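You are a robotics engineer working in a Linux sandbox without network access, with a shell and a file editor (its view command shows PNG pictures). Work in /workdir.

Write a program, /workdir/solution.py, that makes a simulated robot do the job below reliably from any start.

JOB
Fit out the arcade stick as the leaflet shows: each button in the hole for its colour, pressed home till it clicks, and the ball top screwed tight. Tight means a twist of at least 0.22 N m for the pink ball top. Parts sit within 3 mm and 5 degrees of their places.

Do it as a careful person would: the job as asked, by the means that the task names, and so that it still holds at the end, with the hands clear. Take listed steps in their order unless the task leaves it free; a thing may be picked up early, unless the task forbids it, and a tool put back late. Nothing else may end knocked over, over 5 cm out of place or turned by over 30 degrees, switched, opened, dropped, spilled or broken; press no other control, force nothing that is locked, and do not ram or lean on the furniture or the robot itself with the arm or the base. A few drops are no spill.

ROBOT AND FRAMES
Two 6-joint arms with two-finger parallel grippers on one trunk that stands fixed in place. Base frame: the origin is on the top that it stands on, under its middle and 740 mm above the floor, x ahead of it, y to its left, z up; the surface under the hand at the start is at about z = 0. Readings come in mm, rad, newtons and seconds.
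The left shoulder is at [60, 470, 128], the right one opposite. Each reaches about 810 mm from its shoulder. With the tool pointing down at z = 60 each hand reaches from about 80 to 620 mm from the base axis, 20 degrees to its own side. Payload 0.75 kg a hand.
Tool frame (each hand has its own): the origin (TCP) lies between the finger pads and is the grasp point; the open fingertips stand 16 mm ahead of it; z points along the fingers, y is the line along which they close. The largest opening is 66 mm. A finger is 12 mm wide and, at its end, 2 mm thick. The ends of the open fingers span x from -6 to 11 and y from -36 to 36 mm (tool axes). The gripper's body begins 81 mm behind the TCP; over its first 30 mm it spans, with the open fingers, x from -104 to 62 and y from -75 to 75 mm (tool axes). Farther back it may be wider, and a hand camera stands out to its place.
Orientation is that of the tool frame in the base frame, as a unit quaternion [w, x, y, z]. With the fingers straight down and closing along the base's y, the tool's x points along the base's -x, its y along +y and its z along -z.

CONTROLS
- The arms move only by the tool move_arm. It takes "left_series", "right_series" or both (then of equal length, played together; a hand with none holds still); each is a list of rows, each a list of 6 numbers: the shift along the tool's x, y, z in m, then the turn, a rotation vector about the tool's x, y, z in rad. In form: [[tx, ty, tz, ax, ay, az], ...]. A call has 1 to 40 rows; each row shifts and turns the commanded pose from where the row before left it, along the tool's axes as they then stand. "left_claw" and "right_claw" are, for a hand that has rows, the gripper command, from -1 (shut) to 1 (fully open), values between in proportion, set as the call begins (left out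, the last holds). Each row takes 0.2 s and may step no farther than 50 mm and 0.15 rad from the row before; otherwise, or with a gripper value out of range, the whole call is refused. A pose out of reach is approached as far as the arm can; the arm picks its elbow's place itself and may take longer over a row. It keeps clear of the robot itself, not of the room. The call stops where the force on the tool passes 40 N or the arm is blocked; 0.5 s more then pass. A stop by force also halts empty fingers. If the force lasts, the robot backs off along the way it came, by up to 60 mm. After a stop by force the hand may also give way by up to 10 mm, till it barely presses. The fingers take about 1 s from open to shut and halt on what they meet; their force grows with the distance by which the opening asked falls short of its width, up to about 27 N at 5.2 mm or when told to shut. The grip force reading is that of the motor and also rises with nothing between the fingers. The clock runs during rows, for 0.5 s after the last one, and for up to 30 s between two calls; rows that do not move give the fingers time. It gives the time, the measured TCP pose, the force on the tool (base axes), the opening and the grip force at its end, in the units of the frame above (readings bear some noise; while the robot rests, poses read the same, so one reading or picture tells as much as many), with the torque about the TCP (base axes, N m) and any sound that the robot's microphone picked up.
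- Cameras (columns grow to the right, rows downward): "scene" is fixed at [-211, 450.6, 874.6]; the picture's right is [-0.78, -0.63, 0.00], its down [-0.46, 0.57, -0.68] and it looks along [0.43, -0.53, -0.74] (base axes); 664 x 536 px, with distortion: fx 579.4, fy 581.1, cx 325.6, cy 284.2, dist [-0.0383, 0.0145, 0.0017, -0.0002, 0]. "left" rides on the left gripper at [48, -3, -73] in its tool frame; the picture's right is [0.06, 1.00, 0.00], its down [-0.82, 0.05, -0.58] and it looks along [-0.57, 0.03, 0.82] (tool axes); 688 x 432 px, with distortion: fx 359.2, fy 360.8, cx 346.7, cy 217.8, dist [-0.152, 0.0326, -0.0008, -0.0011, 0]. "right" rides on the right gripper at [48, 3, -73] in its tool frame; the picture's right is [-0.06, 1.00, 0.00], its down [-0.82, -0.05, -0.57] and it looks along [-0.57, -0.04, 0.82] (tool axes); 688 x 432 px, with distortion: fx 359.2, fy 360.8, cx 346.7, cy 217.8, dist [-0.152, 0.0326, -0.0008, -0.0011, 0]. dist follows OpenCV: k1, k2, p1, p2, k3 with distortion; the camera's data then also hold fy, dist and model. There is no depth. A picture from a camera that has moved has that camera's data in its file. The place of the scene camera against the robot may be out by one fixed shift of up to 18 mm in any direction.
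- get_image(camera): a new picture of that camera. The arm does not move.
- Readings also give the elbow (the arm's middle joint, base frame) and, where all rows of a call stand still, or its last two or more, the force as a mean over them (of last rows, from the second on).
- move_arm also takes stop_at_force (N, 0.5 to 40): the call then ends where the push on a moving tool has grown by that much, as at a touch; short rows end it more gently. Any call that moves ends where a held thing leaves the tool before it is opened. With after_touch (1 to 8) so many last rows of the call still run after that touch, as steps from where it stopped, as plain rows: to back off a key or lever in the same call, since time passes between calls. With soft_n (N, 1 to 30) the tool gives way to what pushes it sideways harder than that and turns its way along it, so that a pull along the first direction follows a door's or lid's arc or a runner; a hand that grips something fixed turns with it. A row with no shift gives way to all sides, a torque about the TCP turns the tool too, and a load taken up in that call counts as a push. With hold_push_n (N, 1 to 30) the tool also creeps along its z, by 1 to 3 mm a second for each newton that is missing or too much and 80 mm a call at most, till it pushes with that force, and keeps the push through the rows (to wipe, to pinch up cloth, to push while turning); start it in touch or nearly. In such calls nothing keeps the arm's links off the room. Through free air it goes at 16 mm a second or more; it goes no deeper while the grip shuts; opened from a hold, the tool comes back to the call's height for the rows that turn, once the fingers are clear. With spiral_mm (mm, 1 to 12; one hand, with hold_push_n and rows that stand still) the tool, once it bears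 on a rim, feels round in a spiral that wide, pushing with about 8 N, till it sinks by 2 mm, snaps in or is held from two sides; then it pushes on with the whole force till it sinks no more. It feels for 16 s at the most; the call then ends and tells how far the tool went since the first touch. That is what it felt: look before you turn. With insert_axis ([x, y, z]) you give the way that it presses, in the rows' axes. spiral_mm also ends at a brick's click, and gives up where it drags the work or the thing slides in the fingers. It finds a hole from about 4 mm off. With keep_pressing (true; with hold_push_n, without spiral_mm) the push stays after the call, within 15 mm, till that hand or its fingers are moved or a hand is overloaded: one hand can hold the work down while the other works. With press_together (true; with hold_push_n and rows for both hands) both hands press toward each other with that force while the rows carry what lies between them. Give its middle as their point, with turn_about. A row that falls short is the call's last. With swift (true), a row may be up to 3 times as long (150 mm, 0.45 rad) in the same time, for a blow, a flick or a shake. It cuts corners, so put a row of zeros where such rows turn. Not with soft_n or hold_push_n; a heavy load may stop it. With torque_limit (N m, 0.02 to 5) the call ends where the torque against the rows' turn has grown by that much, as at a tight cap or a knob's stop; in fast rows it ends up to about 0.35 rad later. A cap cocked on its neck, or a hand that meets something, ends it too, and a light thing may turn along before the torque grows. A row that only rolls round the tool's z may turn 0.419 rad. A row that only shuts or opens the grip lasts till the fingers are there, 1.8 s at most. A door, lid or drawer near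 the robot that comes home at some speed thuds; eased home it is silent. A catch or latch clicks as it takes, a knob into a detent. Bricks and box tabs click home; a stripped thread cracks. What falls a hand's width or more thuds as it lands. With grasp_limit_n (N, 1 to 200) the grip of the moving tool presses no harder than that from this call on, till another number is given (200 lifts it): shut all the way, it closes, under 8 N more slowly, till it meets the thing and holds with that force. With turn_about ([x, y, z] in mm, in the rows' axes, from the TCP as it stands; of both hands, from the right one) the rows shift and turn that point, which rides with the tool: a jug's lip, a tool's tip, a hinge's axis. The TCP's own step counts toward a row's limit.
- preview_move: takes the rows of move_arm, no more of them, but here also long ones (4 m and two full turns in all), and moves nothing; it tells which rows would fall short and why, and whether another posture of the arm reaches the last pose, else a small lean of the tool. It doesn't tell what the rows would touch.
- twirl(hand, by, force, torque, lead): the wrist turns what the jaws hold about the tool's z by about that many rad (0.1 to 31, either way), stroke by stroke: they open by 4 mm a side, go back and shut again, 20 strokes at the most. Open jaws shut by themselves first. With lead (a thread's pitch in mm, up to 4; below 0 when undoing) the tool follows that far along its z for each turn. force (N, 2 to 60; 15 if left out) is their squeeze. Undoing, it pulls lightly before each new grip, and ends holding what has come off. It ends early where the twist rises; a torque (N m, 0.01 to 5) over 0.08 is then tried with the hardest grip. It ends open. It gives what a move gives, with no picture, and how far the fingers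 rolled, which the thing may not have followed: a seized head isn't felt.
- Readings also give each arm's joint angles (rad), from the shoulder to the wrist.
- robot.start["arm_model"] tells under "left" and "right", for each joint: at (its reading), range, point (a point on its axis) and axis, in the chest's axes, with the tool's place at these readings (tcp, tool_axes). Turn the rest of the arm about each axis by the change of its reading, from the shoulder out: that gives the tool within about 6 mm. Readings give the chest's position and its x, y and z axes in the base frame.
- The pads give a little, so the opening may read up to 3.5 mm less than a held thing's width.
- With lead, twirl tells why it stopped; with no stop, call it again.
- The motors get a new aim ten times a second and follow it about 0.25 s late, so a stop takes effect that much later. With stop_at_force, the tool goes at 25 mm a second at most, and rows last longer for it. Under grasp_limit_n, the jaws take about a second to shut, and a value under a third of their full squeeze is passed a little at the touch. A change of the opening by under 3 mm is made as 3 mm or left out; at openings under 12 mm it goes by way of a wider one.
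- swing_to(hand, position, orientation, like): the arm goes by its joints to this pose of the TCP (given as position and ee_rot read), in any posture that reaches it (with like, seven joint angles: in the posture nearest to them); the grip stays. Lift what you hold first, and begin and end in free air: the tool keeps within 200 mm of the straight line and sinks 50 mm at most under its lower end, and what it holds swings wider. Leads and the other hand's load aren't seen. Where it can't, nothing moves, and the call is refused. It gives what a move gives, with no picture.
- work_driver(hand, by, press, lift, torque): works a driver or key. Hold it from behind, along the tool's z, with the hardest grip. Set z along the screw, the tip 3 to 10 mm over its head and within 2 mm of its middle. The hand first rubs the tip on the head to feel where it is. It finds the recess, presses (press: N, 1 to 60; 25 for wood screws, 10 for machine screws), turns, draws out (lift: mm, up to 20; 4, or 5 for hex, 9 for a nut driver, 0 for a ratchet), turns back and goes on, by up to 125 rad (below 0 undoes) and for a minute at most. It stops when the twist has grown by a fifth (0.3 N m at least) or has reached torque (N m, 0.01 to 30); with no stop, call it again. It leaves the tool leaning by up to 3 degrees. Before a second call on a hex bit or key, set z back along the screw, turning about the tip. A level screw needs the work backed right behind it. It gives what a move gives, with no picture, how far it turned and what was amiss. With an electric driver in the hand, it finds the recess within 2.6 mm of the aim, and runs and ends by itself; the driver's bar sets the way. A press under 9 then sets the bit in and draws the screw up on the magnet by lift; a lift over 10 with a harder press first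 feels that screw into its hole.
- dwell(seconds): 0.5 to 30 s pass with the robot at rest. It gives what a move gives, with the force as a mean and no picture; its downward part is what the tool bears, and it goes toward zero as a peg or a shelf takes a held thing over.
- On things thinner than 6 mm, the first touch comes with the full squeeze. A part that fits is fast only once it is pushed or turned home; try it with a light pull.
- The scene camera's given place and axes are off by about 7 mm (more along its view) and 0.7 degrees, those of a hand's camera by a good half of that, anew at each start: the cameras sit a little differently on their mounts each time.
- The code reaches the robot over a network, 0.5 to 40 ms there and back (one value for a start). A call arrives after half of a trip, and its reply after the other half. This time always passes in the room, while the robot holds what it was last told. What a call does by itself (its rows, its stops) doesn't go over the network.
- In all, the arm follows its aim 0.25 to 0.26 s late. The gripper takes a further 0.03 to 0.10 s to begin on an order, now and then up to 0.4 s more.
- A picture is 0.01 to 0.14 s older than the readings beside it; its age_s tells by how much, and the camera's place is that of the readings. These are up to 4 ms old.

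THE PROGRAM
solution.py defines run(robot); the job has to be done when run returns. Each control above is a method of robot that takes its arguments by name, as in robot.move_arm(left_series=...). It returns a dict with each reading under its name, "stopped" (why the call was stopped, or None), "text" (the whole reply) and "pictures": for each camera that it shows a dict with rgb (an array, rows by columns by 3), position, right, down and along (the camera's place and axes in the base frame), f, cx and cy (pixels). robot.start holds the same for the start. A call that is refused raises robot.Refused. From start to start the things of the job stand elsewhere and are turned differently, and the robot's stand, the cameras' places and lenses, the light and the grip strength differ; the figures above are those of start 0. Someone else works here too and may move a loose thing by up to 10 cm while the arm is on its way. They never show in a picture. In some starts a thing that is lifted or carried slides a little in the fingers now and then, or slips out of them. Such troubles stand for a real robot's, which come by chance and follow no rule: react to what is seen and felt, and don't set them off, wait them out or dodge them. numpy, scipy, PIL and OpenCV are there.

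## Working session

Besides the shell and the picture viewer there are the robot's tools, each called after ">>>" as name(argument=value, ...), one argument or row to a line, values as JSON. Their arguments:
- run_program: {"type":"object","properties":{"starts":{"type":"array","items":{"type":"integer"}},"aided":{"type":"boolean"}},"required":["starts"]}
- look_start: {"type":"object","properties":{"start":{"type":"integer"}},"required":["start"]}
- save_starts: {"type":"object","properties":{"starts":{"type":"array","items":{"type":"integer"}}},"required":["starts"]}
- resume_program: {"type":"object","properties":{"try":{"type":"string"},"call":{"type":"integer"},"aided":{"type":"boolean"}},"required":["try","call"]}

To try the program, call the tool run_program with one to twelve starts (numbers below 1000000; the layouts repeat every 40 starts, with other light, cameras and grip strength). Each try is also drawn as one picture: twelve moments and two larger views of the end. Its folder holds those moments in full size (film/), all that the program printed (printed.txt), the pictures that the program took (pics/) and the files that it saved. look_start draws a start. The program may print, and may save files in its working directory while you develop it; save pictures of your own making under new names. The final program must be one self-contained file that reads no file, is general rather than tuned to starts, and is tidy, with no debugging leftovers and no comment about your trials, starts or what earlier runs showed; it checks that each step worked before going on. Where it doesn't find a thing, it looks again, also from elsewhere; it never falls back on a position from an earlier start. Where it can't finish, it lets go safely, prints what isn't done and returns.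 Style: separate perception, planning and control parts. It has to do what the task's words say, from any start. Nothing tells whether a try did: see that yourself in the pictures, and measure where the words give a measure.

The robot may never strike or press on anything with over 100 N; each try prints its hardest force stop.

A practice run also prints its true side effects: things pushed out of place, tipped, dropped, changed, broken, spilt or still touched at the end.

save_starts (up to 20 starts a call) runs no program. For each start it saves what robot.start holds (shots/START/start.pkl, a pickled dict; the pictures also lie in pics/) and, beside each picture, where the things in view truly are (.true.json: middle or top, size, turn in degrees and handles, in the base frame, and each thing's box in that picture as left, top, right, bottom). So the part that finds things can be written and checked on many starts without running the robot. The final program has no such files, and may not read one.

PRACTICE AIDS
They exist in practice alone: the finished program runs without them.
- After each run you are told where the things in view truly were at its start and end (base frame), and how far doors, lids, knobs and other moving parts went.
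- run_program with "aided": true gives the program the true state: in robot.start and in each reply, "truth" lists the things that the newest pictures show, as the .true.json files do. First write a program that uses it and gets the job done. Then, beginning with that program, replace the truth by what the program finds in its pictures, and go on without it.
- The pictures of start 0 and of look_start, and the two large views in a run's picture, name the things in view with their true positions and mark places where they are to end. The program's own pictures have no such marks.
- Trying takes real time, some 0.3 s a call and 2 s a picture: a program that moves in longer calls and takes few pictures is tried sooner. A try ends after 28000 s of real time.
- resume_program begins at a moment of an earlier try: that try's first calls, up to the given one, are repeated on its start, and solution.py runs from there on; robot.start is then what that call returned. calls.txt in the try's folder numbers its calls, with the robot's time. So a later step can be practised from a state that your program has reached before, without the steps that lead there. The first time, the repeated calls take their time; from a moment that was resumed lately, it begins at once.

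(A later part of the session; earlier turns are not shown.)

View /workdir/dev/a.png

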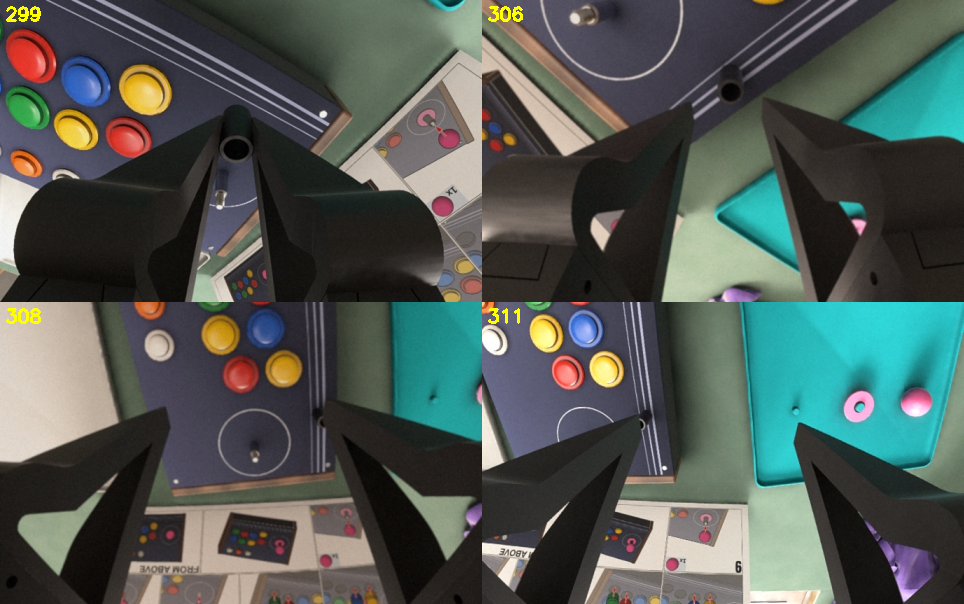

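```bash
cd /workdir && cat dev/src/a_base.py dev/src/b_kit.py dev/src/c_vision.py
```

```text
"""Fit out the arcade stick: eleven buttons, shaft sleeve, dust washer and ball top.

Lengths are in mm and angles in rad. A pose is a 4 x 4 matrix.
The file has six parts: the kit, geometry, perception, planning, control, and the job that strings them together.
"""
import re
from dataclasses import dataclass, replace
from functools import cached_property

import cv2
import numpy as np
from scipy.ndimage import map_coordinates
from scipy.spatial.transform import Rotation

HANDS = ("left", "right")
UP = np.array([0.0, 0.0, 1.0])
FULL_OPENING = 66.0
TABLE_MIDDLE = np.array([280.0, 0.0, 0.0])  # of the space in front of the robot, where searches begin


#KIT


# =====================================================================================
# Geometry
# =====================================================================================


def rot(vector):
    return cv2.Rodrigues(np.asarray(vector, float))[0]


def rotvec(matrix):
    return Rotation.from_matrix(matrix[:3, :3]).as_rotvec()


def pose(rotation=None, place=(0, 0, 0)):
    T = np.eye(4)
    if rotation is not None:
        T[:3, :3] = rotation
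    T[:3, 3] = place
    return T


def inverse(T):
    return pose(T[:3, :3].T, -T[:3, :3].T @ T[:3, 3])


def carry(T, points):
    return np.asarray(points, float) @ T[:3, :3].T + T[:3, 3]


def small_pose(x):
    """The pose for a shift x[:3] and a turn x[3:]."""
    return pose(rot(x[3:]), x[:3])


def six(T):
    """The inverse of small_pose."""
    return np.r_[T[:3, 3], rotvec(T)]


def shifted(T, by):
    return pose(T[:3, :3], T[:3, 3] + by)


def norm(v):
    return float(np.linalg.norm(v))


def unit(v):
    v = np.asarray(v, float)
    return v / np.maximum(np.linalg.norm(v, axis=-1, keepdims=True), 1e-12)


def turn_onto(a, b):
    """The smallest rotation that takes direction a to direction b."""
    axis = np.cross(a, b)
    if norm(axis) < 1e-9:
        axis = np.cross(a, [0.6, 0.8, 0.0])
    return rot(unit(axis) * angle_between(a, b))


def angle_between(a, b):
    return float(np.arctan2(norm(np.cross(a, b)), np.dot(a, b)))


def wrap(angle):
    return (angle + np.pi) % (2 * np.pi) - np.pi


def circle(count):
    a = np.linspace(0, 2 * np.pi, count, endpoint=False)
    return np.c_[np.cos(a), np.sin(a), np.zeros(count)]


def bearing(yaw):
    return np.array([np.cos(yaw), np.sin(yaw), 0.0])


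def pointing_down(yaw, lean=0.0):
    """Tool axes: fingers down, the camera facing yaw, the fingertips leaning that way."""
    return rot([0, 0, yaw]) @ rot([0, -lean, 0]) @ np.diag([-1.0, 1.0, -1.0])


class Chain:
    """Kinematics of one arm, in the six joints that move."""

    def __init__(self, model, chest):
        self.used = [j for j, axis in enumerate(model["axis"]) if any(axis)]
        self.home = np.array(model["at"])[self.used]
        self.limits = np.array(model["range"])[self.used]
        self.axes = unit(np.array(model["axis"])[self.used])
        self.points = np.array(model["point"])[self.used] + chest
        axes = Rotation.from_matrix(np.array(model["tool_axes"]).T).as_matrix()
        self.tool = pose(axes, np.array(model["tcp"]) + chest)
        self.shoulder = self.points[1]
        self.sense = np.sign(self.axes[0, 2])  # the two arms are mirror images
        self.span = norm(self.points[2] - self.points[1]) + norm(self.points[4] - self.points[2])
        self.hand_length = norm(self.tool[:3, 3] - self.points[4])

    def frames(self, q):
        T, frames = np.eye(4), []
        for axis, point, change in zip(self.axes, self.points, q - self.home):
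            R = rot(axis * change)
            T = T @ pose(R, point - R @ point)
            frames.append(T)
        return frames

    def forward(self, q):
        return self.frames(q)[-1] @ self.tool

    def jacobian(self, q):
        frames = self.frames(q)
        tcp = (frames[-1] @ self.tool)[:3, 3]
        axes = np.array([T[:3, :3] @ a for T, a in zip(frames, self.axes)])
        points = np.array([carry(T, p) for T, p in zip(frames, self.points)])
        return np.vstack([np.cross(axes, tcp - points).T, axes.T])

    def solve(self, target, seed):
        """Joint angles near seed that give the target pose, or come nearest to it."""
        q = np.array(seed, float)
        scale = np.array([1, 1, 1, 200, 200, 200.0])
        for _ in range(60):
            T = self.forward(q)
            error = scale * np.r_[target[:3, 3] - T[:3, 3], rotvec(target[:3, :3] @ T[:3, :3].T)]
            if norm(error) < 0.003:
                break
            J = self.jacobian(q) * scale[:, None]
            step = np.linalg.solve(J.T @ J + np.eye(6) * (1 + norm(error)), J.T @ error)
            q += step * min(1.0, 0.3 / np.abs(step).max())
        return q

    def wrist(self, T):
        return T[:3, 3] - self.hand_length * T[:3, 2]

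    def stretch(self, T):
        """The share of its full length that the arm needs for tool pose T."""
        return norm(self.wrist(T) - self.shoulder) / self.span

    def posture(self, T):
        """Joint angles with the elbow up that come near to a tool pose that points downward."""
        yaw = self.outward(self.wrist(T))
        roll = wrap(yaw - np.arctan2(T[1, 1], T[0, 1]) + np.pi / 2)
        return np.array([yaw * self.sense, 0.0, 1.7, 0.0, 1.45, roll * self.sense])

    def outward(self, point):
        """The yaw from the shoulder to a point."""
        return float(np.arctan2(point[1] - self.shoulder[1], point[0] - self.shoulder[0]))


# =====================================================================================
# The kit
# =====================================================================================

# The case's frame lies in the middle of its panel: x from the lever to the buttons, y to the back.
PANEL_HEIGHT = 54.0
PANEL_HALF = np.array([129.0, 95.0])
CASE_HALF = np.array([140.0, 96.0])
HOLES = np.array([[25, 66, 11.85], [62, 66, 11.85], [99, 66, 11.85],
                  [-12, -4, 14.85], [25, 9, 14.85], [62, 9, 14.85], [99, 2, 14.85],
                  [-12, -44, 14.85], [25, -31, 14.85], [62, -31, 14.85], [99, -38, 14.85]])
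HOLE_PLACES = HOLES * [1, 1, 0]
NEST = HOLE_PLACES[[4, 5, 8, 9]].mean(axis=0)  # between these four buttons the ball top cannot roll
SHAFT = np.array([-85.0, -8.0, 0.0])
RING_RADIUS = 37.3
STRIPES = (-68.5, -75.4, -81.8)
TRAY_HEIGHT = 4.0
PEG_HEIGHT = 16.0  # the washer waits on a peg
BUTTON_DEPTH = 20.0  # of a seated button's foot under the panel
STEADY_TILT = 0.25  # a part that is let go with less tilt comes to stand


@dataclass(eq=False)
class Shape:
    """A turned part. Its frame lies in the middle of its foot, with z along its axis."""
    profile: np.ndarray  # radius and height, from the foot's middle round to the top's middle
    rim: float  # the height of the widest circle that shows from above
    grip: tuple = ()  # the height at which it is gripped, and x and z of that point in the tool frame
    marks: tuple = ()  # radius and height of circles on top that are dark within
    dome: float = np.inf  # above this height its outline does not show clearly
    creases: tuple = ()  # the corners of the profile that also show inside its outline
    spacing: float = 2.5  # of the points along its sides
    grey_edges: float = 1.0  # how much a change of brightness counts as its edge, against one of colour

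    @property
    def radius(self):
        return self.profile[:, 0].max()

    @property
    def height(self):
        return self.profile[-1, 1]


def button_shape(body, flange, plunger):
    profile = [(0, 0), (body - 1, 0), (body, 1.8), (body, 22), (flange, 22), (flange, 22.1), (flange - 1.5, 23.5),
               (plunger, 23.5), (plunger, 25.8), (0.75 * plunger, 27.2), (0, 28)]
    return Shape(np.array(profile), 22.0, (21.5, 3.0, 10.0), ((plunger + 0.7, 23.5),), 23.7)


def toppled_button_shape(body, flange, plunger):
    profile = [(0, 0), (body - 2, 0), (body, 2), (body, 20), (flange, 20), (flange, 21.8), (flange - 1.5, 23.4),
               (plunger, 23.4), (plunger, 26.3), (0.6 * plunger, 27.5), (0, 28)]
    marks = ((plunger + 0.7, 23.4),)
    return Shape(np.array(profile), 22.0, (14.0, 3.0, 10.0), marks, creases=(1, 2, 4, 8), spacing=1.2)


def ball_shape(radius, middle):
    latitude = np.linspace(-np.arcsin(middle / radius), np.pi / 2, 14)
    outline = np.c_[radius * np.cos(latitude), middle + radius * np.sin(latitude)]
    return Shape(np.vstack([(0, 0), outline]), middle, (middle, 0.0, 7.0))


LARGE_BUTTON = button_shape(14.8, 16.7, 12.35)
SMALL_BUTTON = button_shape(11.75, 13.65, 9.25)
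SLEEVE = Shape(np.array([(0, 0), (6.4, 0), (6.4, 25), (0, 25)]), 25.0, (18.0, 3.0, 9.0), ((4.6, 25.0),))
WASHER = Shape(np.array([(0, 0), (17, 0), (19, 2), (0, 2.0)]), 2.0, (1.0, 3.3, 13.0), ((7.0, 2.0),))
RAISED_WASHER = replace(WASHER, grey_edges=0.3)  # over the shaft, the panel's white ring shows close to its outline
BALL = ball_shape(17.55, 15.5)
BARE_SHAFT = Shape(np.array([(0, 0), (4.5, 0), (4.5, 24), (3, 25), (3, 35), (0, 35.0)]), 24.0)
SLEEVE_TOP = SHAFT + SLEEVE.height * UP

# The shapes with what shows of them from the side and from below.
TOPPLED = {LARGE_BUTTON: toppled_button_shape(14.8, 16.7, 12.35),
           SMALL_BUTTON: toppled_button_shape(11.75, 13.65, 9.25),
           SLEEVE: Shape(SLEEVE.profile, 25.0, (12.5, 3.0, 13.0), ((4.6, 0), (4.6, 25)), creases=(1, 2), spacing=0.6),
           WASHER: RAISED_WASHER}


@dataclass(eq=False)
class Kind:
    name: str
    shape: Shape
    hue: tuple  # the ranges of its colour: hue in degrees, saturation and brightness from 0 to 1
    saturation: tuple = (0.2, 1.0)
    brightness: tuple = (0.15, 1.0)
    share: float = 0.48  # at least this share of its picture has that colour
    outline: float = 0.72  # at least this share of its outline shows
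    glares: bool = False  # it has a flat top that a lamp can turn white


RED = Kind("red button", LARGE_BUTTON, (-14, 16))
YELLOW = Kind("yellow button", LARGE_BUTTON, (36, 75), (0.15, 1.0))
GREEN = Kind("green button", LARGE_BUTTON, (105, 160), (0.25, 1.0))
BLUE = Kind("blue button", LARGE_BUTTON, (205, 235), (0.3, 1.0))
WHITE = Kind("small white button", SMALL_BUTTON, (0, 360), (0.0, 0.22), (0.4, 1.0), share=0.65, outline=0.62)
ORANGE = Kind("small orange button", SMALL_BUTTON, (5, 42), (0.25, 1.0))
SHAFT_SLEEVE = Kind("shaft sleeve", SLEEVE, (0, 360), (0.0, 1.0), (0.0, 0.25), share=0.25)
LYING_SLEEVE = Kind("shaft sleeve", SLEEVE, (0, 360), (0.0, 0.3), (0.0, 0.5), share=0.5)
DUST_WASHER = Kind("dust washer", WASHER, (-100, -10), (0.05, 1.0), share=0.4, outline=0.8, glares=True)
BALL_TOP = Kind("ball top", BALL, (-60, -12), (0.15, 1.0), share=0.35)
KINDS = (RED, YELLOW, GREEN, BLUE, WHITE, ORANGE, SHAFT_SLEEVE, DUST_WASHER, BALL_TOP)

# The leaflet's steps in their order: each part with its hole, or None for the shaft.
LEAFLET = ((WHITE, 0), (ORANGE, 1), (WHITE, 2), (RED, 3), (YELLOW, 4), (GREEN, 5), (BLUE, 6), (YELLOW, 7), (BLUE, 8),
           (RED, 9), (GREEN, 10), (SHAFT_SLEEVE, None), (DUST_WASHER, None), (BALL_TOP, None))


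def beside_holes(points):
    """How far points in the case's frame lie from the rim of the nearest hole."""
    return (np.linalg.norm(points[..., None, :2] - HOLES[:, :2], axis=-1) - HOLES[:, 2]).min(axis=-1)


def entry_of(hole):
    """Where a part's foot enters its hole or goes onto the shaft, in the case's frame."""
    return SHAFT + BARE_SHAFT.height * UP if hole is None else HOLE_PLACES[hole]


def seat_of(kind, hole):
    """Where a part's foot ends, in the case's frame."""
    if hole is None:
        return SLEEVE_TOP if kind is BALL_TOP else SHAFT
    return HOLE_PLACES[hole] - BUTTON_DEPTH * UP
# =====================================================================================
# Perception
# =====================================================================================

# Where each hand's camera is meant to sit on its tool.
MOUNT = {"left": pose(rot(np.radians([-28.05, -26.42, 83.62])), [47.62, -2.88, -72.27]),
         "right": pose(rot(np.radians([-26.88, -28.51, 90.21])), [47.73, 2.89, -72.64])}

# Corners of a finger's outline in the tool frame, y from its inner face.
FINGER_FAR_ROOT = np.array([-27.36, 7.11, -54.5])
FINGER_FAR_TIP = np.array([-1.55, -0.10, 16.15])
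FINGER_NEAR_TIP = np.array([8.10, -0.07, 16.05])
FINGER_OUTER_TIP = np.array([8.06, 2.50, 16.05])
FINGER_OUTER_ROOT = np.array([19.67, 26.05, -40.2])


class Picture:
    """One camera picture with its lens model. The tint is the colour that grey has in it."""

    def __init__(self, data, tint=np.ones(3)):
        self.rgb = np.minimum(data["rgb"] * (tint.max() / tint), 255)
        self.height, self.width = self.rgb.shape[:2]
        self.focal = np.array([data["f"], data.get("fy", data["f"])], float)
        self.centre = np.array([data["cx"], data["cy"]], float)
        self.dist = np.array(data.get("dist", np.zeros(5)), float)
        axes = np.array([data["right"], data["down"], data["along"]]).T
        self.read_pose = pose(Rotation.from_matrix(axes).as_matrix(), data["position"])
        self.smooth = cv2.GaussianBlur(self.rgb.astype(np.float32), (0, 0), 0.7)
        self.grey = self.smooth.mean(axis=2)
        self.blueness = self.smooth[..., 2] - self.smooth[..., :2].mean(axis=2)

    @cached_property
    def edge_field(self):
        """Per pixel a complex number: its angle is twice that of the edge's normal, its size at most 1."""
        tone = cv2.GaussianBlur(np.sqrt(self.smooth + 4), (0, 0), 0.9)
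        slope = cv2.Sobel(tone, -1, 1, 0, scale=1 / 8) + 1j * cv2.Sobel(tone, -1, 0, 1, scale=1 / 8)
        field = (slope ** 2).mean(axis=2)
        return field / (np.abs(field) + 0.12 ** 2)

    def project(self, points):
        """Pixels of points that are given in the camera's frame."""
        depth = np.maximum(points[..., 2], 1.0)
        x, y = points[..., 0] / depth, points[..., 1] / depth
        r = np.minimum(x * x + y * y, 2.5)
        k1, k2, p1, p2 = self.dist[:4]
        k = 1 + k1 * r + k2 * r * r
        u = x * k + 2 * p1 * x * y + p2 * (r + 2 * x * x)
        v = y * k + p1 * (r + 2 * y * y) + 2 * p2 * x * y
        return np.stack([u, v], axis=-1) * self.focal + self.centre

    def shows(self, pixels, margin=2.0):
        return ((pixels[..., 0] > margin) & (pixels[..., 0] < self.width - 1 - margin)
                & (pixels[..., 1] > margin) & (pixels[..., 1] < self.height - 1 - margin))

    def lookup(self, plane, pixels):
        """The plane's values at the nearest pixels."""
        i = np.clip(np.round(pixels), 0, [self.width - 1, self.height - 1]).astype(int)
        return plane[i[..., 1], i[..., 0]]

    def blank(self):
        return np.zeros((self.height, self.width), np.uint8)


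def sample(plane, pixels):
    return map_coordinates(plane, [pixels[..., 1], pixels[..., 0]], order=1, mode="nearest")


def grown(mask, by):
    return cv2.dilate(mask.astype(np.uint8), np.ones((2 * by + 1, 2 * by + 1), np.uint8)) > 0


def scan_lines(pixels, normals, reach):
    """Offsets, a quarter pixel apart, and the pixels at them across an outline."""
    offsets = np.arange(-reach - 2, reach + 2.01, 0.25)
    return offsets[8:-8], pixels[:, None] + normals[:, None] * offsets[None, :, None]


def step_of(values):
    return values[:, 12:-4] - values[:, 4:-12]


def ridge_of(values):
    return values[:, 8:-8] - 0.5 * (values[:, 16:] + values[:, :-16])


def peak_of(response, offsets):
    """Offset and height of each row's peak; the height is 0 where it lies at the row's end."""
    best, height = response.argmax(axis=1), response.max(axis=1)
    near = np.abs(np.arange(len(offsets))[None] - best[:, None]) <= 6
    weight = np.clip(response - 0.6 * height[:, None], 0, None) * near
    inner = (best > 0) & (best < len(offsets) - 1)
    return weight @ offsets / np.maximum(weight.sum(axis=1), 1e-9), height * inner


@dataclass
class Edges:
    """Points of a model's outline with the pixels where the picture shows them."""
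    points: np.ndarray
    pixels: np.ndarray
    normals: np.ndarray
    sought: int

    @staticmethod
    def joined(some):
        return Edges(*(np.vstack([getattr(e, name) for e in some]) for name in ("points", "pixels", "normals")),
                     sum(e.sought for e in some))

    def misfit(self, picture, to_camera):
        return ((picture.project(carry(to_camera, self.points)) - self.pixels) * self.normals).sum(axis=1)


def outline_in(picture, to_camera, points, tangents):
    """Pixels and picture normals of model points, and which of them lie in the picture."""
    seen = carry(to_camera, points)
    pixels = picture.project(seen)
    along = unit(picture.project(carry(to_camera, points + 0.01 * tangents)) - pixels)
    inside = picture.shows(pixels, 4) & (unit(seen)[:, 2] > 0.55)
    return pixels, np.c_[along[:, 1], -along[:, 0]], inside


def fit_to_edges(picture, place, find_edges, start, covariance, reaches, guess=None, noise=0.5):
    """Fit the numbers x, known as start +- covariance, so that the model at place(x) lies on its edges.

    Returns x, its covariance, the number of edge points that agree and the number looked for.
    """
    x, prior = np.array(start if guess is None else guess, float), np.linalg.inv(covariance)
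    information, agreeing, sought = prior, 0, 0
    nudges = 1e-5 * np.eye(6)
    for reach in reaches:
        edges = find_edges(place(x), reach)
        if len(edges.points) < 6:
            return np.array(start, float), covariance, 0, edges.sought
        back = inverse(place(x))
        H = np.array([six(back @ place(x + d)) for d in 1e-5 * np.eye(len(x))]).T / 1e-5
        for _ in range(4):
            T = place(x)
            misfit = edges.misfit(picture, T)
            J = np.array([edges.misfit(picture, T @ small_pose(d)) - misfit for d in nudges]).T / 1e-5 @ H
            weight = 1 / (1 + (misfit / max(0.5, reach / 4)) ** 2) / max(noise, reach / 4) ** 2
            information = prior + J.T @ (J * weight[:, None])
            x = x - np.linalg.solve(information, J.T @ (weight * misfit) + prior @ (x - start))
        agreeing, sought = int((np.abs(edges.misfit(picture, place(x))) < 1.0).sum()), edges.sought
    return x, np.linalg.inv(information), agreeing, sought


# ---- the robot's own fingers --------------------------------------------------------


def finger_outline(gap):
    """Points and tangents of the straight edges of both fingers, in the tool frame."""
    lines = ((FINGER_OUTER_TIP, FINGER_OUTER_ROOT, 18), (FINGER_FAR_TIP, FINGER_NEAR_TIP, 8),
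             (FINGER_FAR_ROOT, FINGER_FAR_TIP, 18))
    points, tangents = [], []
    for side in (1, -1):
        for a, b, count in lines:
            share = np.linspace(0.12, 0.88, count)[:, None]
            points.append((a + share * (b - a) + [0, gap / 2, 0]) * [1, side, 1])
            tangents.append(np.tile(unit(b - a) * [side, 1, side], (count, 1)))
    return np.vstack(points), np.vstack(tangents)


def finger_edges(picture, gap, to_camera, reach):
    points, tangents = finger_outline(gap)
    pixels, normals, inside = outline_in(picture, to_camera, points, tangents)
    offsets, lines = scan_lines(pixels, normals, reach)
    offset, height = peak_of(step_of(sample(picture.grey, lines)), offsets)
    ok = inside & (height > 12)
    return Edges(points[ok], (pixels + offset[:, None] * normals)[ok], normals[ok], int(inside.sum()))


def rough_mount_shift(picture, hand, gap):
    """Search widely for the shift of the camera on its mount that puts the fingers where they show."""
    points, tangents = finger_outline(gap)
    to_camera = inverse(MOUNT[hand])
    normals = outline_in(picture, to_camera, points, tangents)[1]
    across = np.arange(-10, 10.1, 0.8)
    grid = np.stack(np.meshgrid(across, across, np.arange(-16, 16.1, 2.0)), axis=-1).reshape(-1, 3)
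    pixels = picture.project(carry(to_camera, points)[None] - grid[:, None])
    shade = np.log(picture.grey + 10)
    contrast = sample(shade, pixels + 3 * normals) - sample(shade, pixels - 3 * normals)
    return MOUNT[hand][:3, :3] @ grid[np.clip(contrast, -0.6, 0.6).sum(axis=1).argmax()]


def finger_mask(picture, gap, to_camera, margin=5):
    """The pixels that the fingers and their carriages may cover."""
    mask = picture.blank()
    corners = np.array([FINGER_FAR_ROOT, FINGER_FAR_TIP, FINGER_NEAR_TIP, FINGER_OUTER_TIP, FINGER_OUTER_ROOT])
    for side in (1, -1):
        c = (corners + [0, gap / 2, 0]) * [1, side, 1]
        line = picture.project(carry(to_camera, np.vstack([np.linspace(a, b, 10) for a, b in zip(c, c[1:])])))
        edge, below = picture.width / 2 + side * picture.width, 2 * picture.height
        knuckle = line[-1, 1] - (0 if gap > 50 else 35)
        rest = [[line[-1, 0], knuckle], [edge, knuckle], [edge, below], [line[0, 0], below]]
        cv2.fillPoly(mask, [np.vstack([line, rest]).round().astype(np.int32)], 1)
    return grown(mask, margin)


def finger_tint(picture, gap, to_camera):
    """The colour that the grey fingers have in a picture."""
    inside = ~grown(~finger_mask(picture, gap, to_camera, 0), 8)
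    inside[int(0.7 * picture.height):] = False
    colours = picture.smooth[inside]
    return colours[colours.max(axis=1) < 2 * np.median(colours) + 20].mean(axis=0) + 6
```

```bash
cd /workdir && cat dev/src/d_parts.py dev/src/e_case.py
```

```text
# ---- the parts ----------------------------------------------------------------------


def contour(shape, eye, count=56):
    """The outline and marks of a shape as seen from eye, in the shape's frame.

    Returns points, their tangents, and which of them lie on marks.
    """
    profile, ring = shape.profile, circle(count)
    face = unit(np.diff(profile, axis=0) @ [[0, -1], [1, 0]])
    lift = face[:, 1] * (eye[2] - profile[:-1, 1]) - face[:, 0] * profile[:-1, 0]
    facing = np.outer(face[:, 0], ring @ eye) + lift[:, None] > 0
    rows = []
    for k in range(1, len(profile) - 1):
        if face[k - 1, 0] * face[k, 1] > face[k - 1, 1] * face[k, 0]:
            shown = facing[k - 1] | facing[k] if k in shape.creases else facing[k - 1] != facing[k]
            rows += [(profile[k, 0] * a + profile[k, 1] * UP, [a[1], -a[0], 0], False) for a in ring[shown]]
    for k in np.flatnonzero(np.abs(lift) < face[:, 0] * norm(eye[:2])):
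        spread, side = np.arccos(-lift[k] / (face[k, 0] * norm(eye[:2]))), profile[k + 1] - profile[k]
        stations = int(norm(side) / shape.spacing)
        for a in (bearing(np.arctan2(eye[1], eye[0]) + way * spread) for way in (-1, 1)):
            for radius, height in profile[k] + (np.arange(stations)[:, None] + 0.5) / max(stations, 1) * side:
                rows.append((radius * a + height * UP, unit(side[0] * a + side[1] * UP), False))
    for radius, height in shape.marks:
        rows += [(radius * a + height * UP, [a[1], -a[0], 0], True) for a in ring[::2]]
    points, tangents, marked = (np.array(column) for column in zip(*rows))
    reach = np.arange(1.0, 45.0)
    ray = points[:, None] + unit(eye - points)[:, None] * reach[:, None]
    width = np.interp(ray[..., 2], profile[:, 1] + 1e-6 * np.arange(len(profile)), profile[:, 0], 0, 0)
    clear = (np.hypot(ray[..., 0], ray[..., 1]) > width - 0.25).all(axis=1) & (points[:, 2] < shape.dome)
    return points[clear], tangents[clear], marked[clear]


def part_edges(picture, shape, hidden, to_camera, reach, above=-1.0, count=56):
    """The shape's edges in the picture, of its points that lie higher than above."""
    points, tangents, marked = contour(shape, inverse(to_camera)[:3, 3], count)
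    pixels, normals, inside = outline_in(picture, to_camera, points, tangents)
    inside &= ~picture.lookup(hidden, pixels) & (points[:, 2] > above)
    offsets, lines = scan_lines(pixels, normals, reach)
    values = np.array([sample(picture.smooth[..., k], lines) for k in range(3)])
    steps = np.array([step_of(v) for v in values]) / np.sqrt(values.mean(axis=(0, 2)) + 4)[:, None]
    shade = steps.mean(axis=0)
    change = np.sqrt((shape.grey_edges * shade) ** 2 + 3 * ((steps - shade) ** 2).mean(axis=0))
    response = np.where(marked[:, None], shade, change)
    offset, height = peak_of(response * (1 - 0.35 * (offsets / reach) ** 2), offsets)
    ok = inside & (height > 0.45)
    return Edges(points[ok], (pixels + offset[:, None] * normals)[ok], normals[ok], int(inside.sum()))


def silhouette(picture, shape, to_camera, above=0.0, margin=1.5):
    """The pixels that a shape may cover, from the height above upwards."""
    rings = [circle(20) * (radius + margin) + max(height, above) * UP for radius, height in shape.profile]
    seen = carry(to_camera, np.vstack(rings))
    mask = picture.blank()
    if unit(seen)[:, 2].max() > 0.55:
        cv2.fillConvexPoly(mask, cv2.convexHull(picture.project(seen).round().astype(np.int32)), 1)
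    return mask > 0


def fit_part(picture, shape, hidden, guess, spread, reaches, above=-1.0):
    """Fit a part, guessed in the camera's frame, that may shift and tilt about its grip by the five spreads.

    Returns its pose and the share of its outline that agrees with the picture.
    """
    pivot = pose(None, shape.grip[0] * UP)

    def place(x):
        return guess @ pivot @ small_pose(np.r_[x, 0]) @ inverse(pivot)

    x, _, agreeing, sought = fit_to_edges(picture, place, lambda T, r: part_edges(picture, shape, hidden, T, r, above),
                                          np.zeros(5), np.diag(spread) ** 2, reaches)
    return place(x), agreeing / max(sought, 36)


def has_colour(kind, rgb):
    hue, saturation, brightness = cv2.cvtColor(np.float32(rgb).reshape(1, -1, 3) / 255, cv2.COLOR_RGB2HSV)[0].T
    glare = kind.glares & (saturation < 0.17) & (brightness > 0.8)
    return glare | (((hue - kind.hue[0]) % 360 <= kind.hue[1] - kind.hue[0])
                    & (saturation >= kind.saturation[0]) & (saturation <= kind.saturation[1])
                    & (brightness >= kind.brightness[0]) & (brightness <= kind.brightness[1]))


def colours_round(picture, to_camera, middles, radius):
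    """The colours at eight points of a level circle round each of these points."""
    return picture.lookup(picture.smooth, picture.project(carry(to_camera, middles[:, None] + radius * circle(8))))


def colour_shares(picture, kind, to_camera, middles):
    """The share of a circle round each of these points, on top of a part there, that has the kind's colour."""
    colours = colours_round(picture, to_camera, middles, 0.58 * kind.shape.radius)
    return has_colour(kind, colours).reshape(-1, 8).mean(axis=1)


def colour_is_right(picture, kind, hidden, to_camera):
    """Whether a part with this pose has the kind's colour.

    The washer and the ball top differ in their middles. White is common, so a white part has to be well in sight.
    """
    covered = silhouette(picture, kind.shape, to_camera, margin=-1.5)
    colours = picture.smooth[covered & ~hidden]
    if len(colours) < 30 or has_colour(kind, colours).mean() < kind.share:
        return False
    core, ring = (colours_round(picture, to_camera, kind.shape.rim * UP[None], share * kind.shape.radius)[0]
                  for share in (0.18, 0.58))
    if kind is DUST_WASHER:
        return np.median(np.linalg.norm(core - ring, axis=1)) > 35
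    if kind is BALL_TOP:
        return has_colour(kind, core).mean() >= 0.5
    if kind is WHITE:
        return has_colour(ORANGE, colours).mean() < 0.1 and len(colours) > 0.8 * covered.sum()
    return True


def facing_circles(middles, radius, count):
    """Circles round these points that face the origin."""
    ring, across = circle(count) * radius, unit(np.cross(middles, [0, 1, 0]))
    return middles[:, None] + ring[:, :1] * across[:, None] + ring[:, 1:2] * np.cross(unit(middles), across)[:, None]


def outline_scores(picture, hidden, pixels, normals):
    """How well each row of pixels, with these normals, follows the picture's edges."""
    shown = picture.shows(pixels) & ~picture.lookup(hidden, pixels)
    agreement = (picture.lookup(picture.edge_field, pixels) * (normals @ [1, -1j]) ** 2).real
    return (agreement * shown).sum(axis=1) / np.maximum(shown.sum(axis=1), 0.75 * pixels.shape[1])


def rim_scores(picture, shape, hidden, to_camera, middles):
    """How well a circle of the shape's size round each of these points follows the picture's edges."""
    seen, level = carry(to_camera, middles), shape.radius * circle(24) @ to_camera[:3, :3].T
    pixels = picture.project(facing_circles(seen, shape.radius, 24) if shape is BALL else seen[:, None] + level)
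    tangents = unit(np.roll(pixels, 1, axis=1) - np.roll(pixels, -1, axis=1))
    return outline_scores(picture, hidden, pixels, tangents[..., ::-1] * [1, -1])


def in_sight(picture, hidden, to_camera, points):
    """Those of the points that the picture shows."""
    seen = carry(to_camera, points)
    pixels = picture.project(seen)
    return points[picture.shows(pixels) & (unit(seen)[:, 2] > 0.6) & ~picture.lookup(hidden, pixels)]


@dataclass(eq=False)
class Part:
    """A loose part, with its pose in the base frame."""
    kind: Kind
    pose: np.ndarray
    quality: float = 0.0
    sure: bool = True  # which way up it is
    examined: bool = False  # from several sides

    @property
    def foot(self):
        return self.pose[:3, 3]

    @property
    def middle(self):
        return carry(self.pose, self.kind.shape.height / 2 * UP)

    @property
    def tilt(self):
        return angle_between(self.pose[:3, 2], UP)

    @property
    def bottom(self):
        """The height of its lowest point."""
        return self.foot[2] + (self.kind.shape.profile @ [-np.sin(self.tilt), np.cos(self.tilt)]).min()

    @property
    def stands(self):
        return self.sure and self.tilt < STEADY_TILT

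    def width(self, direction):
        """Its size in a direction that runs along it or across it."""
        return self.kind.shape.height if abs(self.pose[:3, 2] @ direction) > 0.9 else 2 * self.kind.shape.radius

    def turned(self, axis):
        """The same part at the same place, with another axis."""
        turn = pose(turn_onto(self.pose[:3, 2], axis), self.middle)
        return replace(self, pose=turn @ shifted(self.pose, -self.middle))

    def overlaps(self, other):
        return norm((self.middle - other.middle)[:2]) < 0.7 * (self.kind.shape.radius + other.kind.shape.radius)
    def __repr__(self): return "%s %s q%.2f" % (self.kind.name, self.foot.round(1), self.quality) + ("" if self.stands else " FALLEN%s %d axis %s" % ("" if self.sure else "?", np.degrees(self.tilt), self.pose[:3, 2].round(2))) #DEV


def find_standing(picture, hidden, to_camera, kind, middles):
    """The parts of a kind that stand upright with the middle of their rim at about one of these places."""
    shape, camera, found = kind.shape, inverse(to_camera), []
    middles = in_sight(picture, hidden, to_camera, middles)
    if len(middles):
        middles = middles[colour_shares(picture, kind, to_camera, middles) > 0.4]
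    scores = rim_scores(picture, shape, hidden, to_camera, middles) if len(middles) else np.zeros(0)
    for _ in range(5):
        if not (scores > 0.35).any():
            break
        middle = middles[scores.argmax()]
        score = scores.max() #DEV
        scores = np.where(np.linalg.norm((middles - middle)[:, :2], axis=1) < 1.5 * shape.radius, 0, scores)
        guess = to_camera @ pose(None, middle - shape.rim * UP)
        fitted, quality = fit_part(picture, shape, hidden, guess, (3, 3, 1.5, 0.01, 0.01), (4, 3, 2, 2))
        TRIED.append((kind.name, (camera @ fitted)[:3, 3], score, quality, colour_is_right(picture, kind, hidden, fitted))) #DEV
        if quality > kind.outline and colour_is_right(picture, kind, hidden, fitted):
            found.append(Part(kind, camera @ fitted, quality))
    return found


def blob_scores(picture, kind, to_camera, middles):
    """How clearly a spot of the kind's colour and size stands out at each of these points."""
    shape, seen = kind.shape, carry(to_camera, middles)
    inside, outside = (picture.lookup(picture.smooth, picture.project(facing_circles(seen, radius, 12)))
                       for radius in (0.6 * shape.radius, np.hypot(shape.radius, shape.height / 2) + 1))
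    contrast = np.linalg.norm(np.sqrt(outside) - np.sqrt(np.median(inside, axis=1))[:, None], axis=2)
    return has_colour(kind, inside).reshape(-1, 12).mean(axis=1) * np.minimum(contrast / 2.5, 1).mean(axis=1)


def ways_to_lie(picture, shape, hidden, to_camera, middle):
    """Poses, in the camera's frame, of a part with its middle near a point. The likeliest come first."""
    steps = np.arange(-9, 9.1, 0.9)
    shifts = np.stack(np.meshgrid(steps, steps, [0.0]), axis=-1).reshape(-1, 3)
    slides = picture.project(carry(to_camera, middle + shifts)) - picture.project(carry(to_camera, middle))
    rests = ((0.0, 1), (0.6, 10), (1.47, 36), (2.13, 16), (2.55, 10), (np.pi, 1))
    guesses = []
    for tilt, count in ((0.0, 1), (np.pi / 2, 36)) if shape is TOPPLED[SLEEVE] else rests:
        for way in circle(count):
            T = pose(rot(tilt * way), middle) @ pose(None, -shape.height / 2 * UP)
            points, tangents, _ = contour(shape, inverse(to_camera @ T)[:3, 3])
            pixels, normals, _ = outline_in(picture, to_camera @ T, points, tangents)
            scores = outline_scores(picture, hidden, pixels + slides[:, None], normals)
            guesses.append((scores.max(), to_camera @ shifted(T, shifts[scores.argmax()])))
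    return [T for _, T in sorted(guesses, key=lambda guess: -guess[0])]


def fit_toppled(picture, shape, hidden, guess, turn):
    """Fit a part that may lie in any way. Returns its pose and how well it agrees with the picture, from 0 to 1."""
    fitted, quality = fit_part(picture, shape, hidden, guess, (3, 3, 3, turn, turn), (8, 5, 3, 2, 2))
    pixels, normals, _ = outline_in(picture, fitted, *contour(shape, inverse(fitted)[:3, 3])[:2])
    return fitted, (quality + outline_scores(picture, hidden, pixels[None], normals)[0]) / 2


def find_toppled(picture, hidden, to_camera, kind, middles):
    """The likeliest ways in which parts of a kind may lie with their middle at about one of these places."""
    shape, camera, found = TOPPLED[kind.shape], inverse(to_camera), []
    looks, middles = LYING_SLEEVE if kind is SHAFT_SLEEVE else kind, in_sight(picture, hidden, to_camera, middles)
    scores = blob_scores(picture, looks, to_camera, middles) if len(middles) else np.zeros(0)
    for _ in range(5):
        if not (scores > 0.5).any():
            break
        near = np.linalg.norm(middles - middles[scores.argmax()], axis=1) < 15
        middle = middles[near & (scores > 0.9 * scores.max())].mean(axis=0)
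        scores = np.where(near, 0, scores)
        for guess in ways_to_lie(picture, shape, hidden, to_camera, middle)[:8]:
            fitted, quality = fit_toppled(picture, shape, hidden, guess, 0.15)
            if quality > 0.55 and colour_is_right(picture, looks, hidden, fitted):
                found.append(Part(kind, camera @ fitted, quality, False))
    return sorted(found, key=lambda part: -part.quality)


def find_caught_washer(picture, hidden, to_camera, sleeve_top):
    """The likeliest ways in which the washer may hang askew on the sleeve's top."""
    found = []
    for turn in np.vstack([tilt * circle(8) for tilt in (0.25, 0.6)]):
        guess = to_camera @ pose(rot(turn), sleeve_top - 3 * UP)
        fitted, quality = fit_toppled(picture, RAISED_WASHER, hidden, guess, 0.15)
        if quality > 0.55 and colour_is_right(picture, DUST_WASHER, hidden, fitted):
            found.append(Part(DUST_WASHER, inverse(to_camera) @ fitted, quality, False))
    return sorted(found, key=lambda part: -part.quality)


def find_hole(picture, hidden, to_camera, ball):
    """How clearly the dark hole of the ball top shows, and the ball's axis by it."""
    centre, heights, angles = carry(ball.pose, BALL.rim * UP), np.linspace(-1, 1, 4000), 2.4 * np.arange(4000)
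    ways = np.c_[np.sqrt(1 - heights ** 2)[:, None] * np.c_[np.cos(angles), np.sin(angles)], heights]
    ways = ways[ways @ unit(inverse(to_camera)[:3, 3] - centre) > 0.42]
    inner, outer = (picture.project(carry(to_camera, centre + facing_circles(BALL.rim * ways, radius, 12)))
                    for radius in (1.7, 4.5))
    contrast = np.log(sample(picture.grey, outer).min(axis=1) / sample(picture.grey, inner).mean(axis=1) + 1e-6)
    contrast *= (picture.shows(outer) & ~picture.lookup(hidden, outer)).all(axis=1)
    return contrast.max(), -ways[contrast.argmax()]


TRIED = [] #DEV
# ---- the case -----------------------------------------------------------------------


def panel_likeness(picture):
    """1 where a pixel has the panel's dark blue, 0 where it has not."""
    red, green, blue = cv2.split(cv2.GaussianBlur(picture.smooth, (0, 0), 0.8) + 6)
    blueish, reddish = np.log(blue / green), np.abs(np.log(red / green))
    return (np.clip((blueish - 0.11) / 0.12, 0, 1) * np.clip((0.9 - blueish) / 0.15, 0, 1)
            * np.clip((0.3 - reddish) / 0.1, 0, 1)).astype(np.float32)


def search_case(picture, camera, hidden, centre, radius=200.0, cell=2.5):
    """Match the panel's pattern to the picture as seen from above. Returns score and (x, y, yaw)."""
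    border = int(190 / cell)
    steps = np.arange(-border - int(radius / cell), border + int(radius / cell) + 1) * cell
    x, y = np.meshgrid(centre[0] + steps, centre[1] + steps)
    seen = carry(inverse(camera), np.stack([x, y, np.full(x.shape, PANEL_HEIGHT)], axis=-1))
    pixels = picture.project(seen)
    known = picture.shows(pixels) & (unit(seen)[..., 2] > 0.55) & ~picture.lookup(hidden, pixels)
    top = ((sample(panel_likeness(picture), pixels) - 0.5) * known).astype(np.float32)
    gx, gy = np.meshgrid(*[np.arange(-border, border + 1) * cell] * 2)
    best = (-1.0, None)
    for yaw in np.radians(np.arange(0, 360, 3)):
        u, v = gx * np.cos(yaw) + gy * np.sin(yaw), gy * np.cos(yaw) - gx * np.sin(yaw)
        beyond = np.maximum(np.abs(u) - PANEL_HALF[0], np.abs(v) - PANEL_HALF[1])
        pattern = np.select([beyond < 0, beyond < 18], [1, -1], 0).astype(np.float32)
        for hx, hy, hole_radius in HOLES:
            pattern[np.hypot(u - hx, v - hy) < hole_radius] = -3
        scores = cv2.matchTemplate(top, pattern, cv2.TM_CCORR) * 2 / np.abs(pattern).sum()
        _, score, _, (i, j) = cv2.minMaxLoc(scores)
        if score > best[0]:
            best = (score, np.array([x[0, i + border], y[j + border, 0], wrap(yaw)]))
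    return best


def case_marks(open_holes):
    """Points and tangents of the open holes' rims and of the white lines, and which are lines."""
    rims = [HOLE_PLACES[k] + HOLES[k, 2] * circle(32) for k in open_holes]
    along = np.linspace(-112, 112, 32)
    lines = [SHAFT + RING_RADIUS * circle(96)] + [np.c_[along, np.full(32, y), np.zeros(32)] for y in STRIPES]
    tangents = [np.cross(circle(32), UP)] * len(rims) + [np.cross(circle(96), UP), np.tile([1.0, 0, 0], (96, 1))]
    points = np.vstack(rims + lines)
    return points, np.vstack(tangents), np.arange(len(points)) >= 32 * len(rims)


def case_edges(picture, seated, hidden, to_camera, reach):
    """The edges of the panel's holes and lines, and of the buttons that are seated in it."""
    points, tangents, is_line = case_marks([k for k in range(len(HOLES)) if k not in seated])
    pixels, normals, inside = outline_in(picture, to_camera, points, tangents)
    inside &= ~picture.lookup(hidden, pixels)
    offsets, lines = scan_lines(pixels, normals, reach)
    response = np.where(is_line[:, None], 0.5 * ridge_of(sample(picture.grey, lines)),
                        step_of(sample(picture.blueness, lines)))
    offset, height = peak_of(response, offsets)
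    found = pixels + offset[:, None] * normals
    ok = inside & (height > 4) & picture.shows(found) & ~picture.lookup(hidden, found)
    edges = [Edges(points[ok], found[ok], normals[ok], int(inside.sum()))]
    for hole, kind in seated.items():
        foot = HOLE_PLACES[hole] - BUTTON_DEPTH * UP
        edges.append(part_edges(picture, kind.shape, hidden, to_camera @ pose(None, foot), reach, BUTTON_DEPTH, 28))
        edges[-1].points += foot
    return Edges.joined(edges)


# ---- calibration --------------------------------------------------------------------


class Calibration:
    """A Kalman filter for the place of the case and for the errors in each arm's readings.

    Per arm it holds joint offsets, the camera's error on its mount, sag that grows with reach,
    and some play that is forgotten as the hand moves on.
    """

    CASE = slice(0, 3)
    CASE_SPREAD = np.array([25.0, 25.0, 0.1])
    PLAY_SPREAD = np.array([0.35, 0.35, 0.35, 0.0015, 0.0015, 0.001])
    ARM_SPREAD = np.r_[0.02, 0.015, 0.015, 0.05, 0.035, 0.06, [4.0] * 3, [0.005] * 3, 0.006, 0.006, PLAY_SPREAD]

    def __init__(self, chains):
        self.chains = chains
        self.tint = dict.fromkeys(HANDS, np.ones(3))
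        size = len(self.ARM_SPREAD)
        self.block = {hand: 3 + size * k + np.arange(size) for k, hand in enumerate(HANDS)}
        self.x = np.zeros(3 + 2 * size)
        self.x[:2] = TABLE_MIDDLE[:2]
        self.covariance = np.diag(np.r_[20 * self.CASE_SPREAD, self.ARM_SPREAD, self.ARM_SPREAD] ** 2)

    def _arm(self, hand, x):
        return (self.x if x is None else x)[self.block[hand]]

    def case(self, x=None):
        cx, cy, yaw = (self.x if x is None else x)[self.CASE]
        return pose(rot([0, 0, yaw]), [cx, cy, PANEL_HEIGHT])

    def mount(self, hand, x=None):
        error = self._arm(hand, x)[6:12]
        return pose(rot(error[3:]) @ MOUNT[hand][:3, :3], MOUNT[hand][:3, 3] + error[:3])

    def joint_error(self, hand, q, x=None):
        arm, chain = self._arm(hand, x), self.chains[hand]
        reach = norm((chain.wrist(chain.forward(q)) - chain.shoulder)[:2])
        return arm[:6] + np.r_[0, arm[12:14], 0, 0, 0] * (reach - 450) / 200

    def tool(self, hand, q, x=None):
        """The true pose of the tool when the motors read q."""
        T = self.chains[hand].forward(q + self.joint_error(hand, q, x))
        return T @ small_pose(self._arm(hand, x)[14:])

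    def camera(self, hand, q, x=None):
        return self.tool(hand, q, x) @ self.mount(hand, x)

    def motors_for(self, hand, target, seed):
        """The motor readings at which the tool truly has the target pose."""
        wanted = target @ inverse(small_pose(self._arm(hand, None)[14:]))
        q = self.chains[hand].solve(wanted, seed + self.joint_error(hand, seed))
        return q - self.joint_error(hand, q - self.joint_error(hand, seed))

    def moved(self, hand, distance):
        keep = np.exp(-distance / 120.0)
        play = self.block[hand][14:]
        self.x[play] *= keep
        self.covariance[play, :] *= keep
        self.covariance[:, play] *= keep
        self.covariance[play, play] += (1 - keep ** 2) * self.PLAY_SPREAD ** 2

    def _put_case(self, x, y, yaw):
        """Forget where the case was and start again from a rough place."""
        self.x[self.CASE] = x, y, self.x[2] + wrap(yaw - self.x[2])
        self.covariance[self.CASE, :] = self.covariance[:, self.CASE] = 0
        self.covariance[self.CASE, self.CASE] = np.diag(self.CASE_SPREAD ** 2)

    def loosen_case(self, shift):
        """Allow for the case having slid by about so much."""
        self.covariance[self.CASE, self.CASE] += np.diag([shift, shift, shift / 100]) ** 2

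    def _fit(self, picture, place, find_edges, guess, reaches, least, share):
        x, covariance, agreeing, sought = fit_to_edges(picture, place, find_edges, self.x, self.covariance, reaches,
                                                       guess)
        self.last = (agreeing, sought) #DEV
        if agreeing < max(least, share * sought):
            return False
        self.x, self.covariance = x, (covariance + covariance.T) / 2
        return True

    def meet_camera(self, hand, picture, gap):
        """Learn a camera's place on the tool and its tint from its first picture."""
        guess = self.x.copy()
        guess[self.block[hand][6:9]] = rough_mount_shift(picture, hand, gap)
        self.tint[hand] = finger_tint(picture, gap, inverse(self.mount(hand, guess)))
        self.see_fingers(hand, picture, gap, guess)

    def see_fingers(self, hand, picture, gap, guess=None):
        """Learn the camera's place on the tool from the outline of the open fingers."""
        return self._fit(picture, lambda x: inverse(self.mount(hand, x)),
                         lambda T, reach: finger_edges(picture, gap, T, reach), guess, (6, 4, 3, 2), 40, 0.55)

    def see_case(self, hand, q, picture, seated, hidden, reaches, guess=None):
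        """Learn from the holes and white lines of the panel. False if they are not where expected."""
        return self._fit(picture, lambda x: inverse(self.camera(hand, q, x)) @ self.case(x),
                         lambda T, reach: case_edges(picture, seated, hidden, T, reach), guess, reaches, 26, 0.6)

    def find_case(self, hand, q, picture, seated, hidden):
        """Search the picture for the case. It counts as moved only where the arm's errors cannot explain its place."""
        camera = self.camera(hand, q)
        aim = camera[:3, 3] + camera[:3, 2] * (camera[2, 3] - PANEL_HEIGHT) * 0.8
        score, place = search_case(picture, camera, hidden, aim)
        self.score = score #DEV
        if score < 0.2:
            return False
        before = self.x.copy(), self.covariance.copy()
        self._put_case(*place)
        found = self.see_case(hand, q, picture, seated, hidden, (12, 10, 8, 5, 3, 2, 2))
        moved, (self.x, self.covariance) = (self.x, self.covariance), before
        if found:
            still = self.see_case(hand, q, picture, seated, hidden, (4, 4, 3, 2, 2), moved[0])
            change = self.x - before[0]
            self.score = (score, still, change @ np.linalg.solve(before[1], change)) #DEV
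            if not still or change @ np.linalg.solve(before[1], change) > 30:
                self.x, self.covariance = moved
        return found
```

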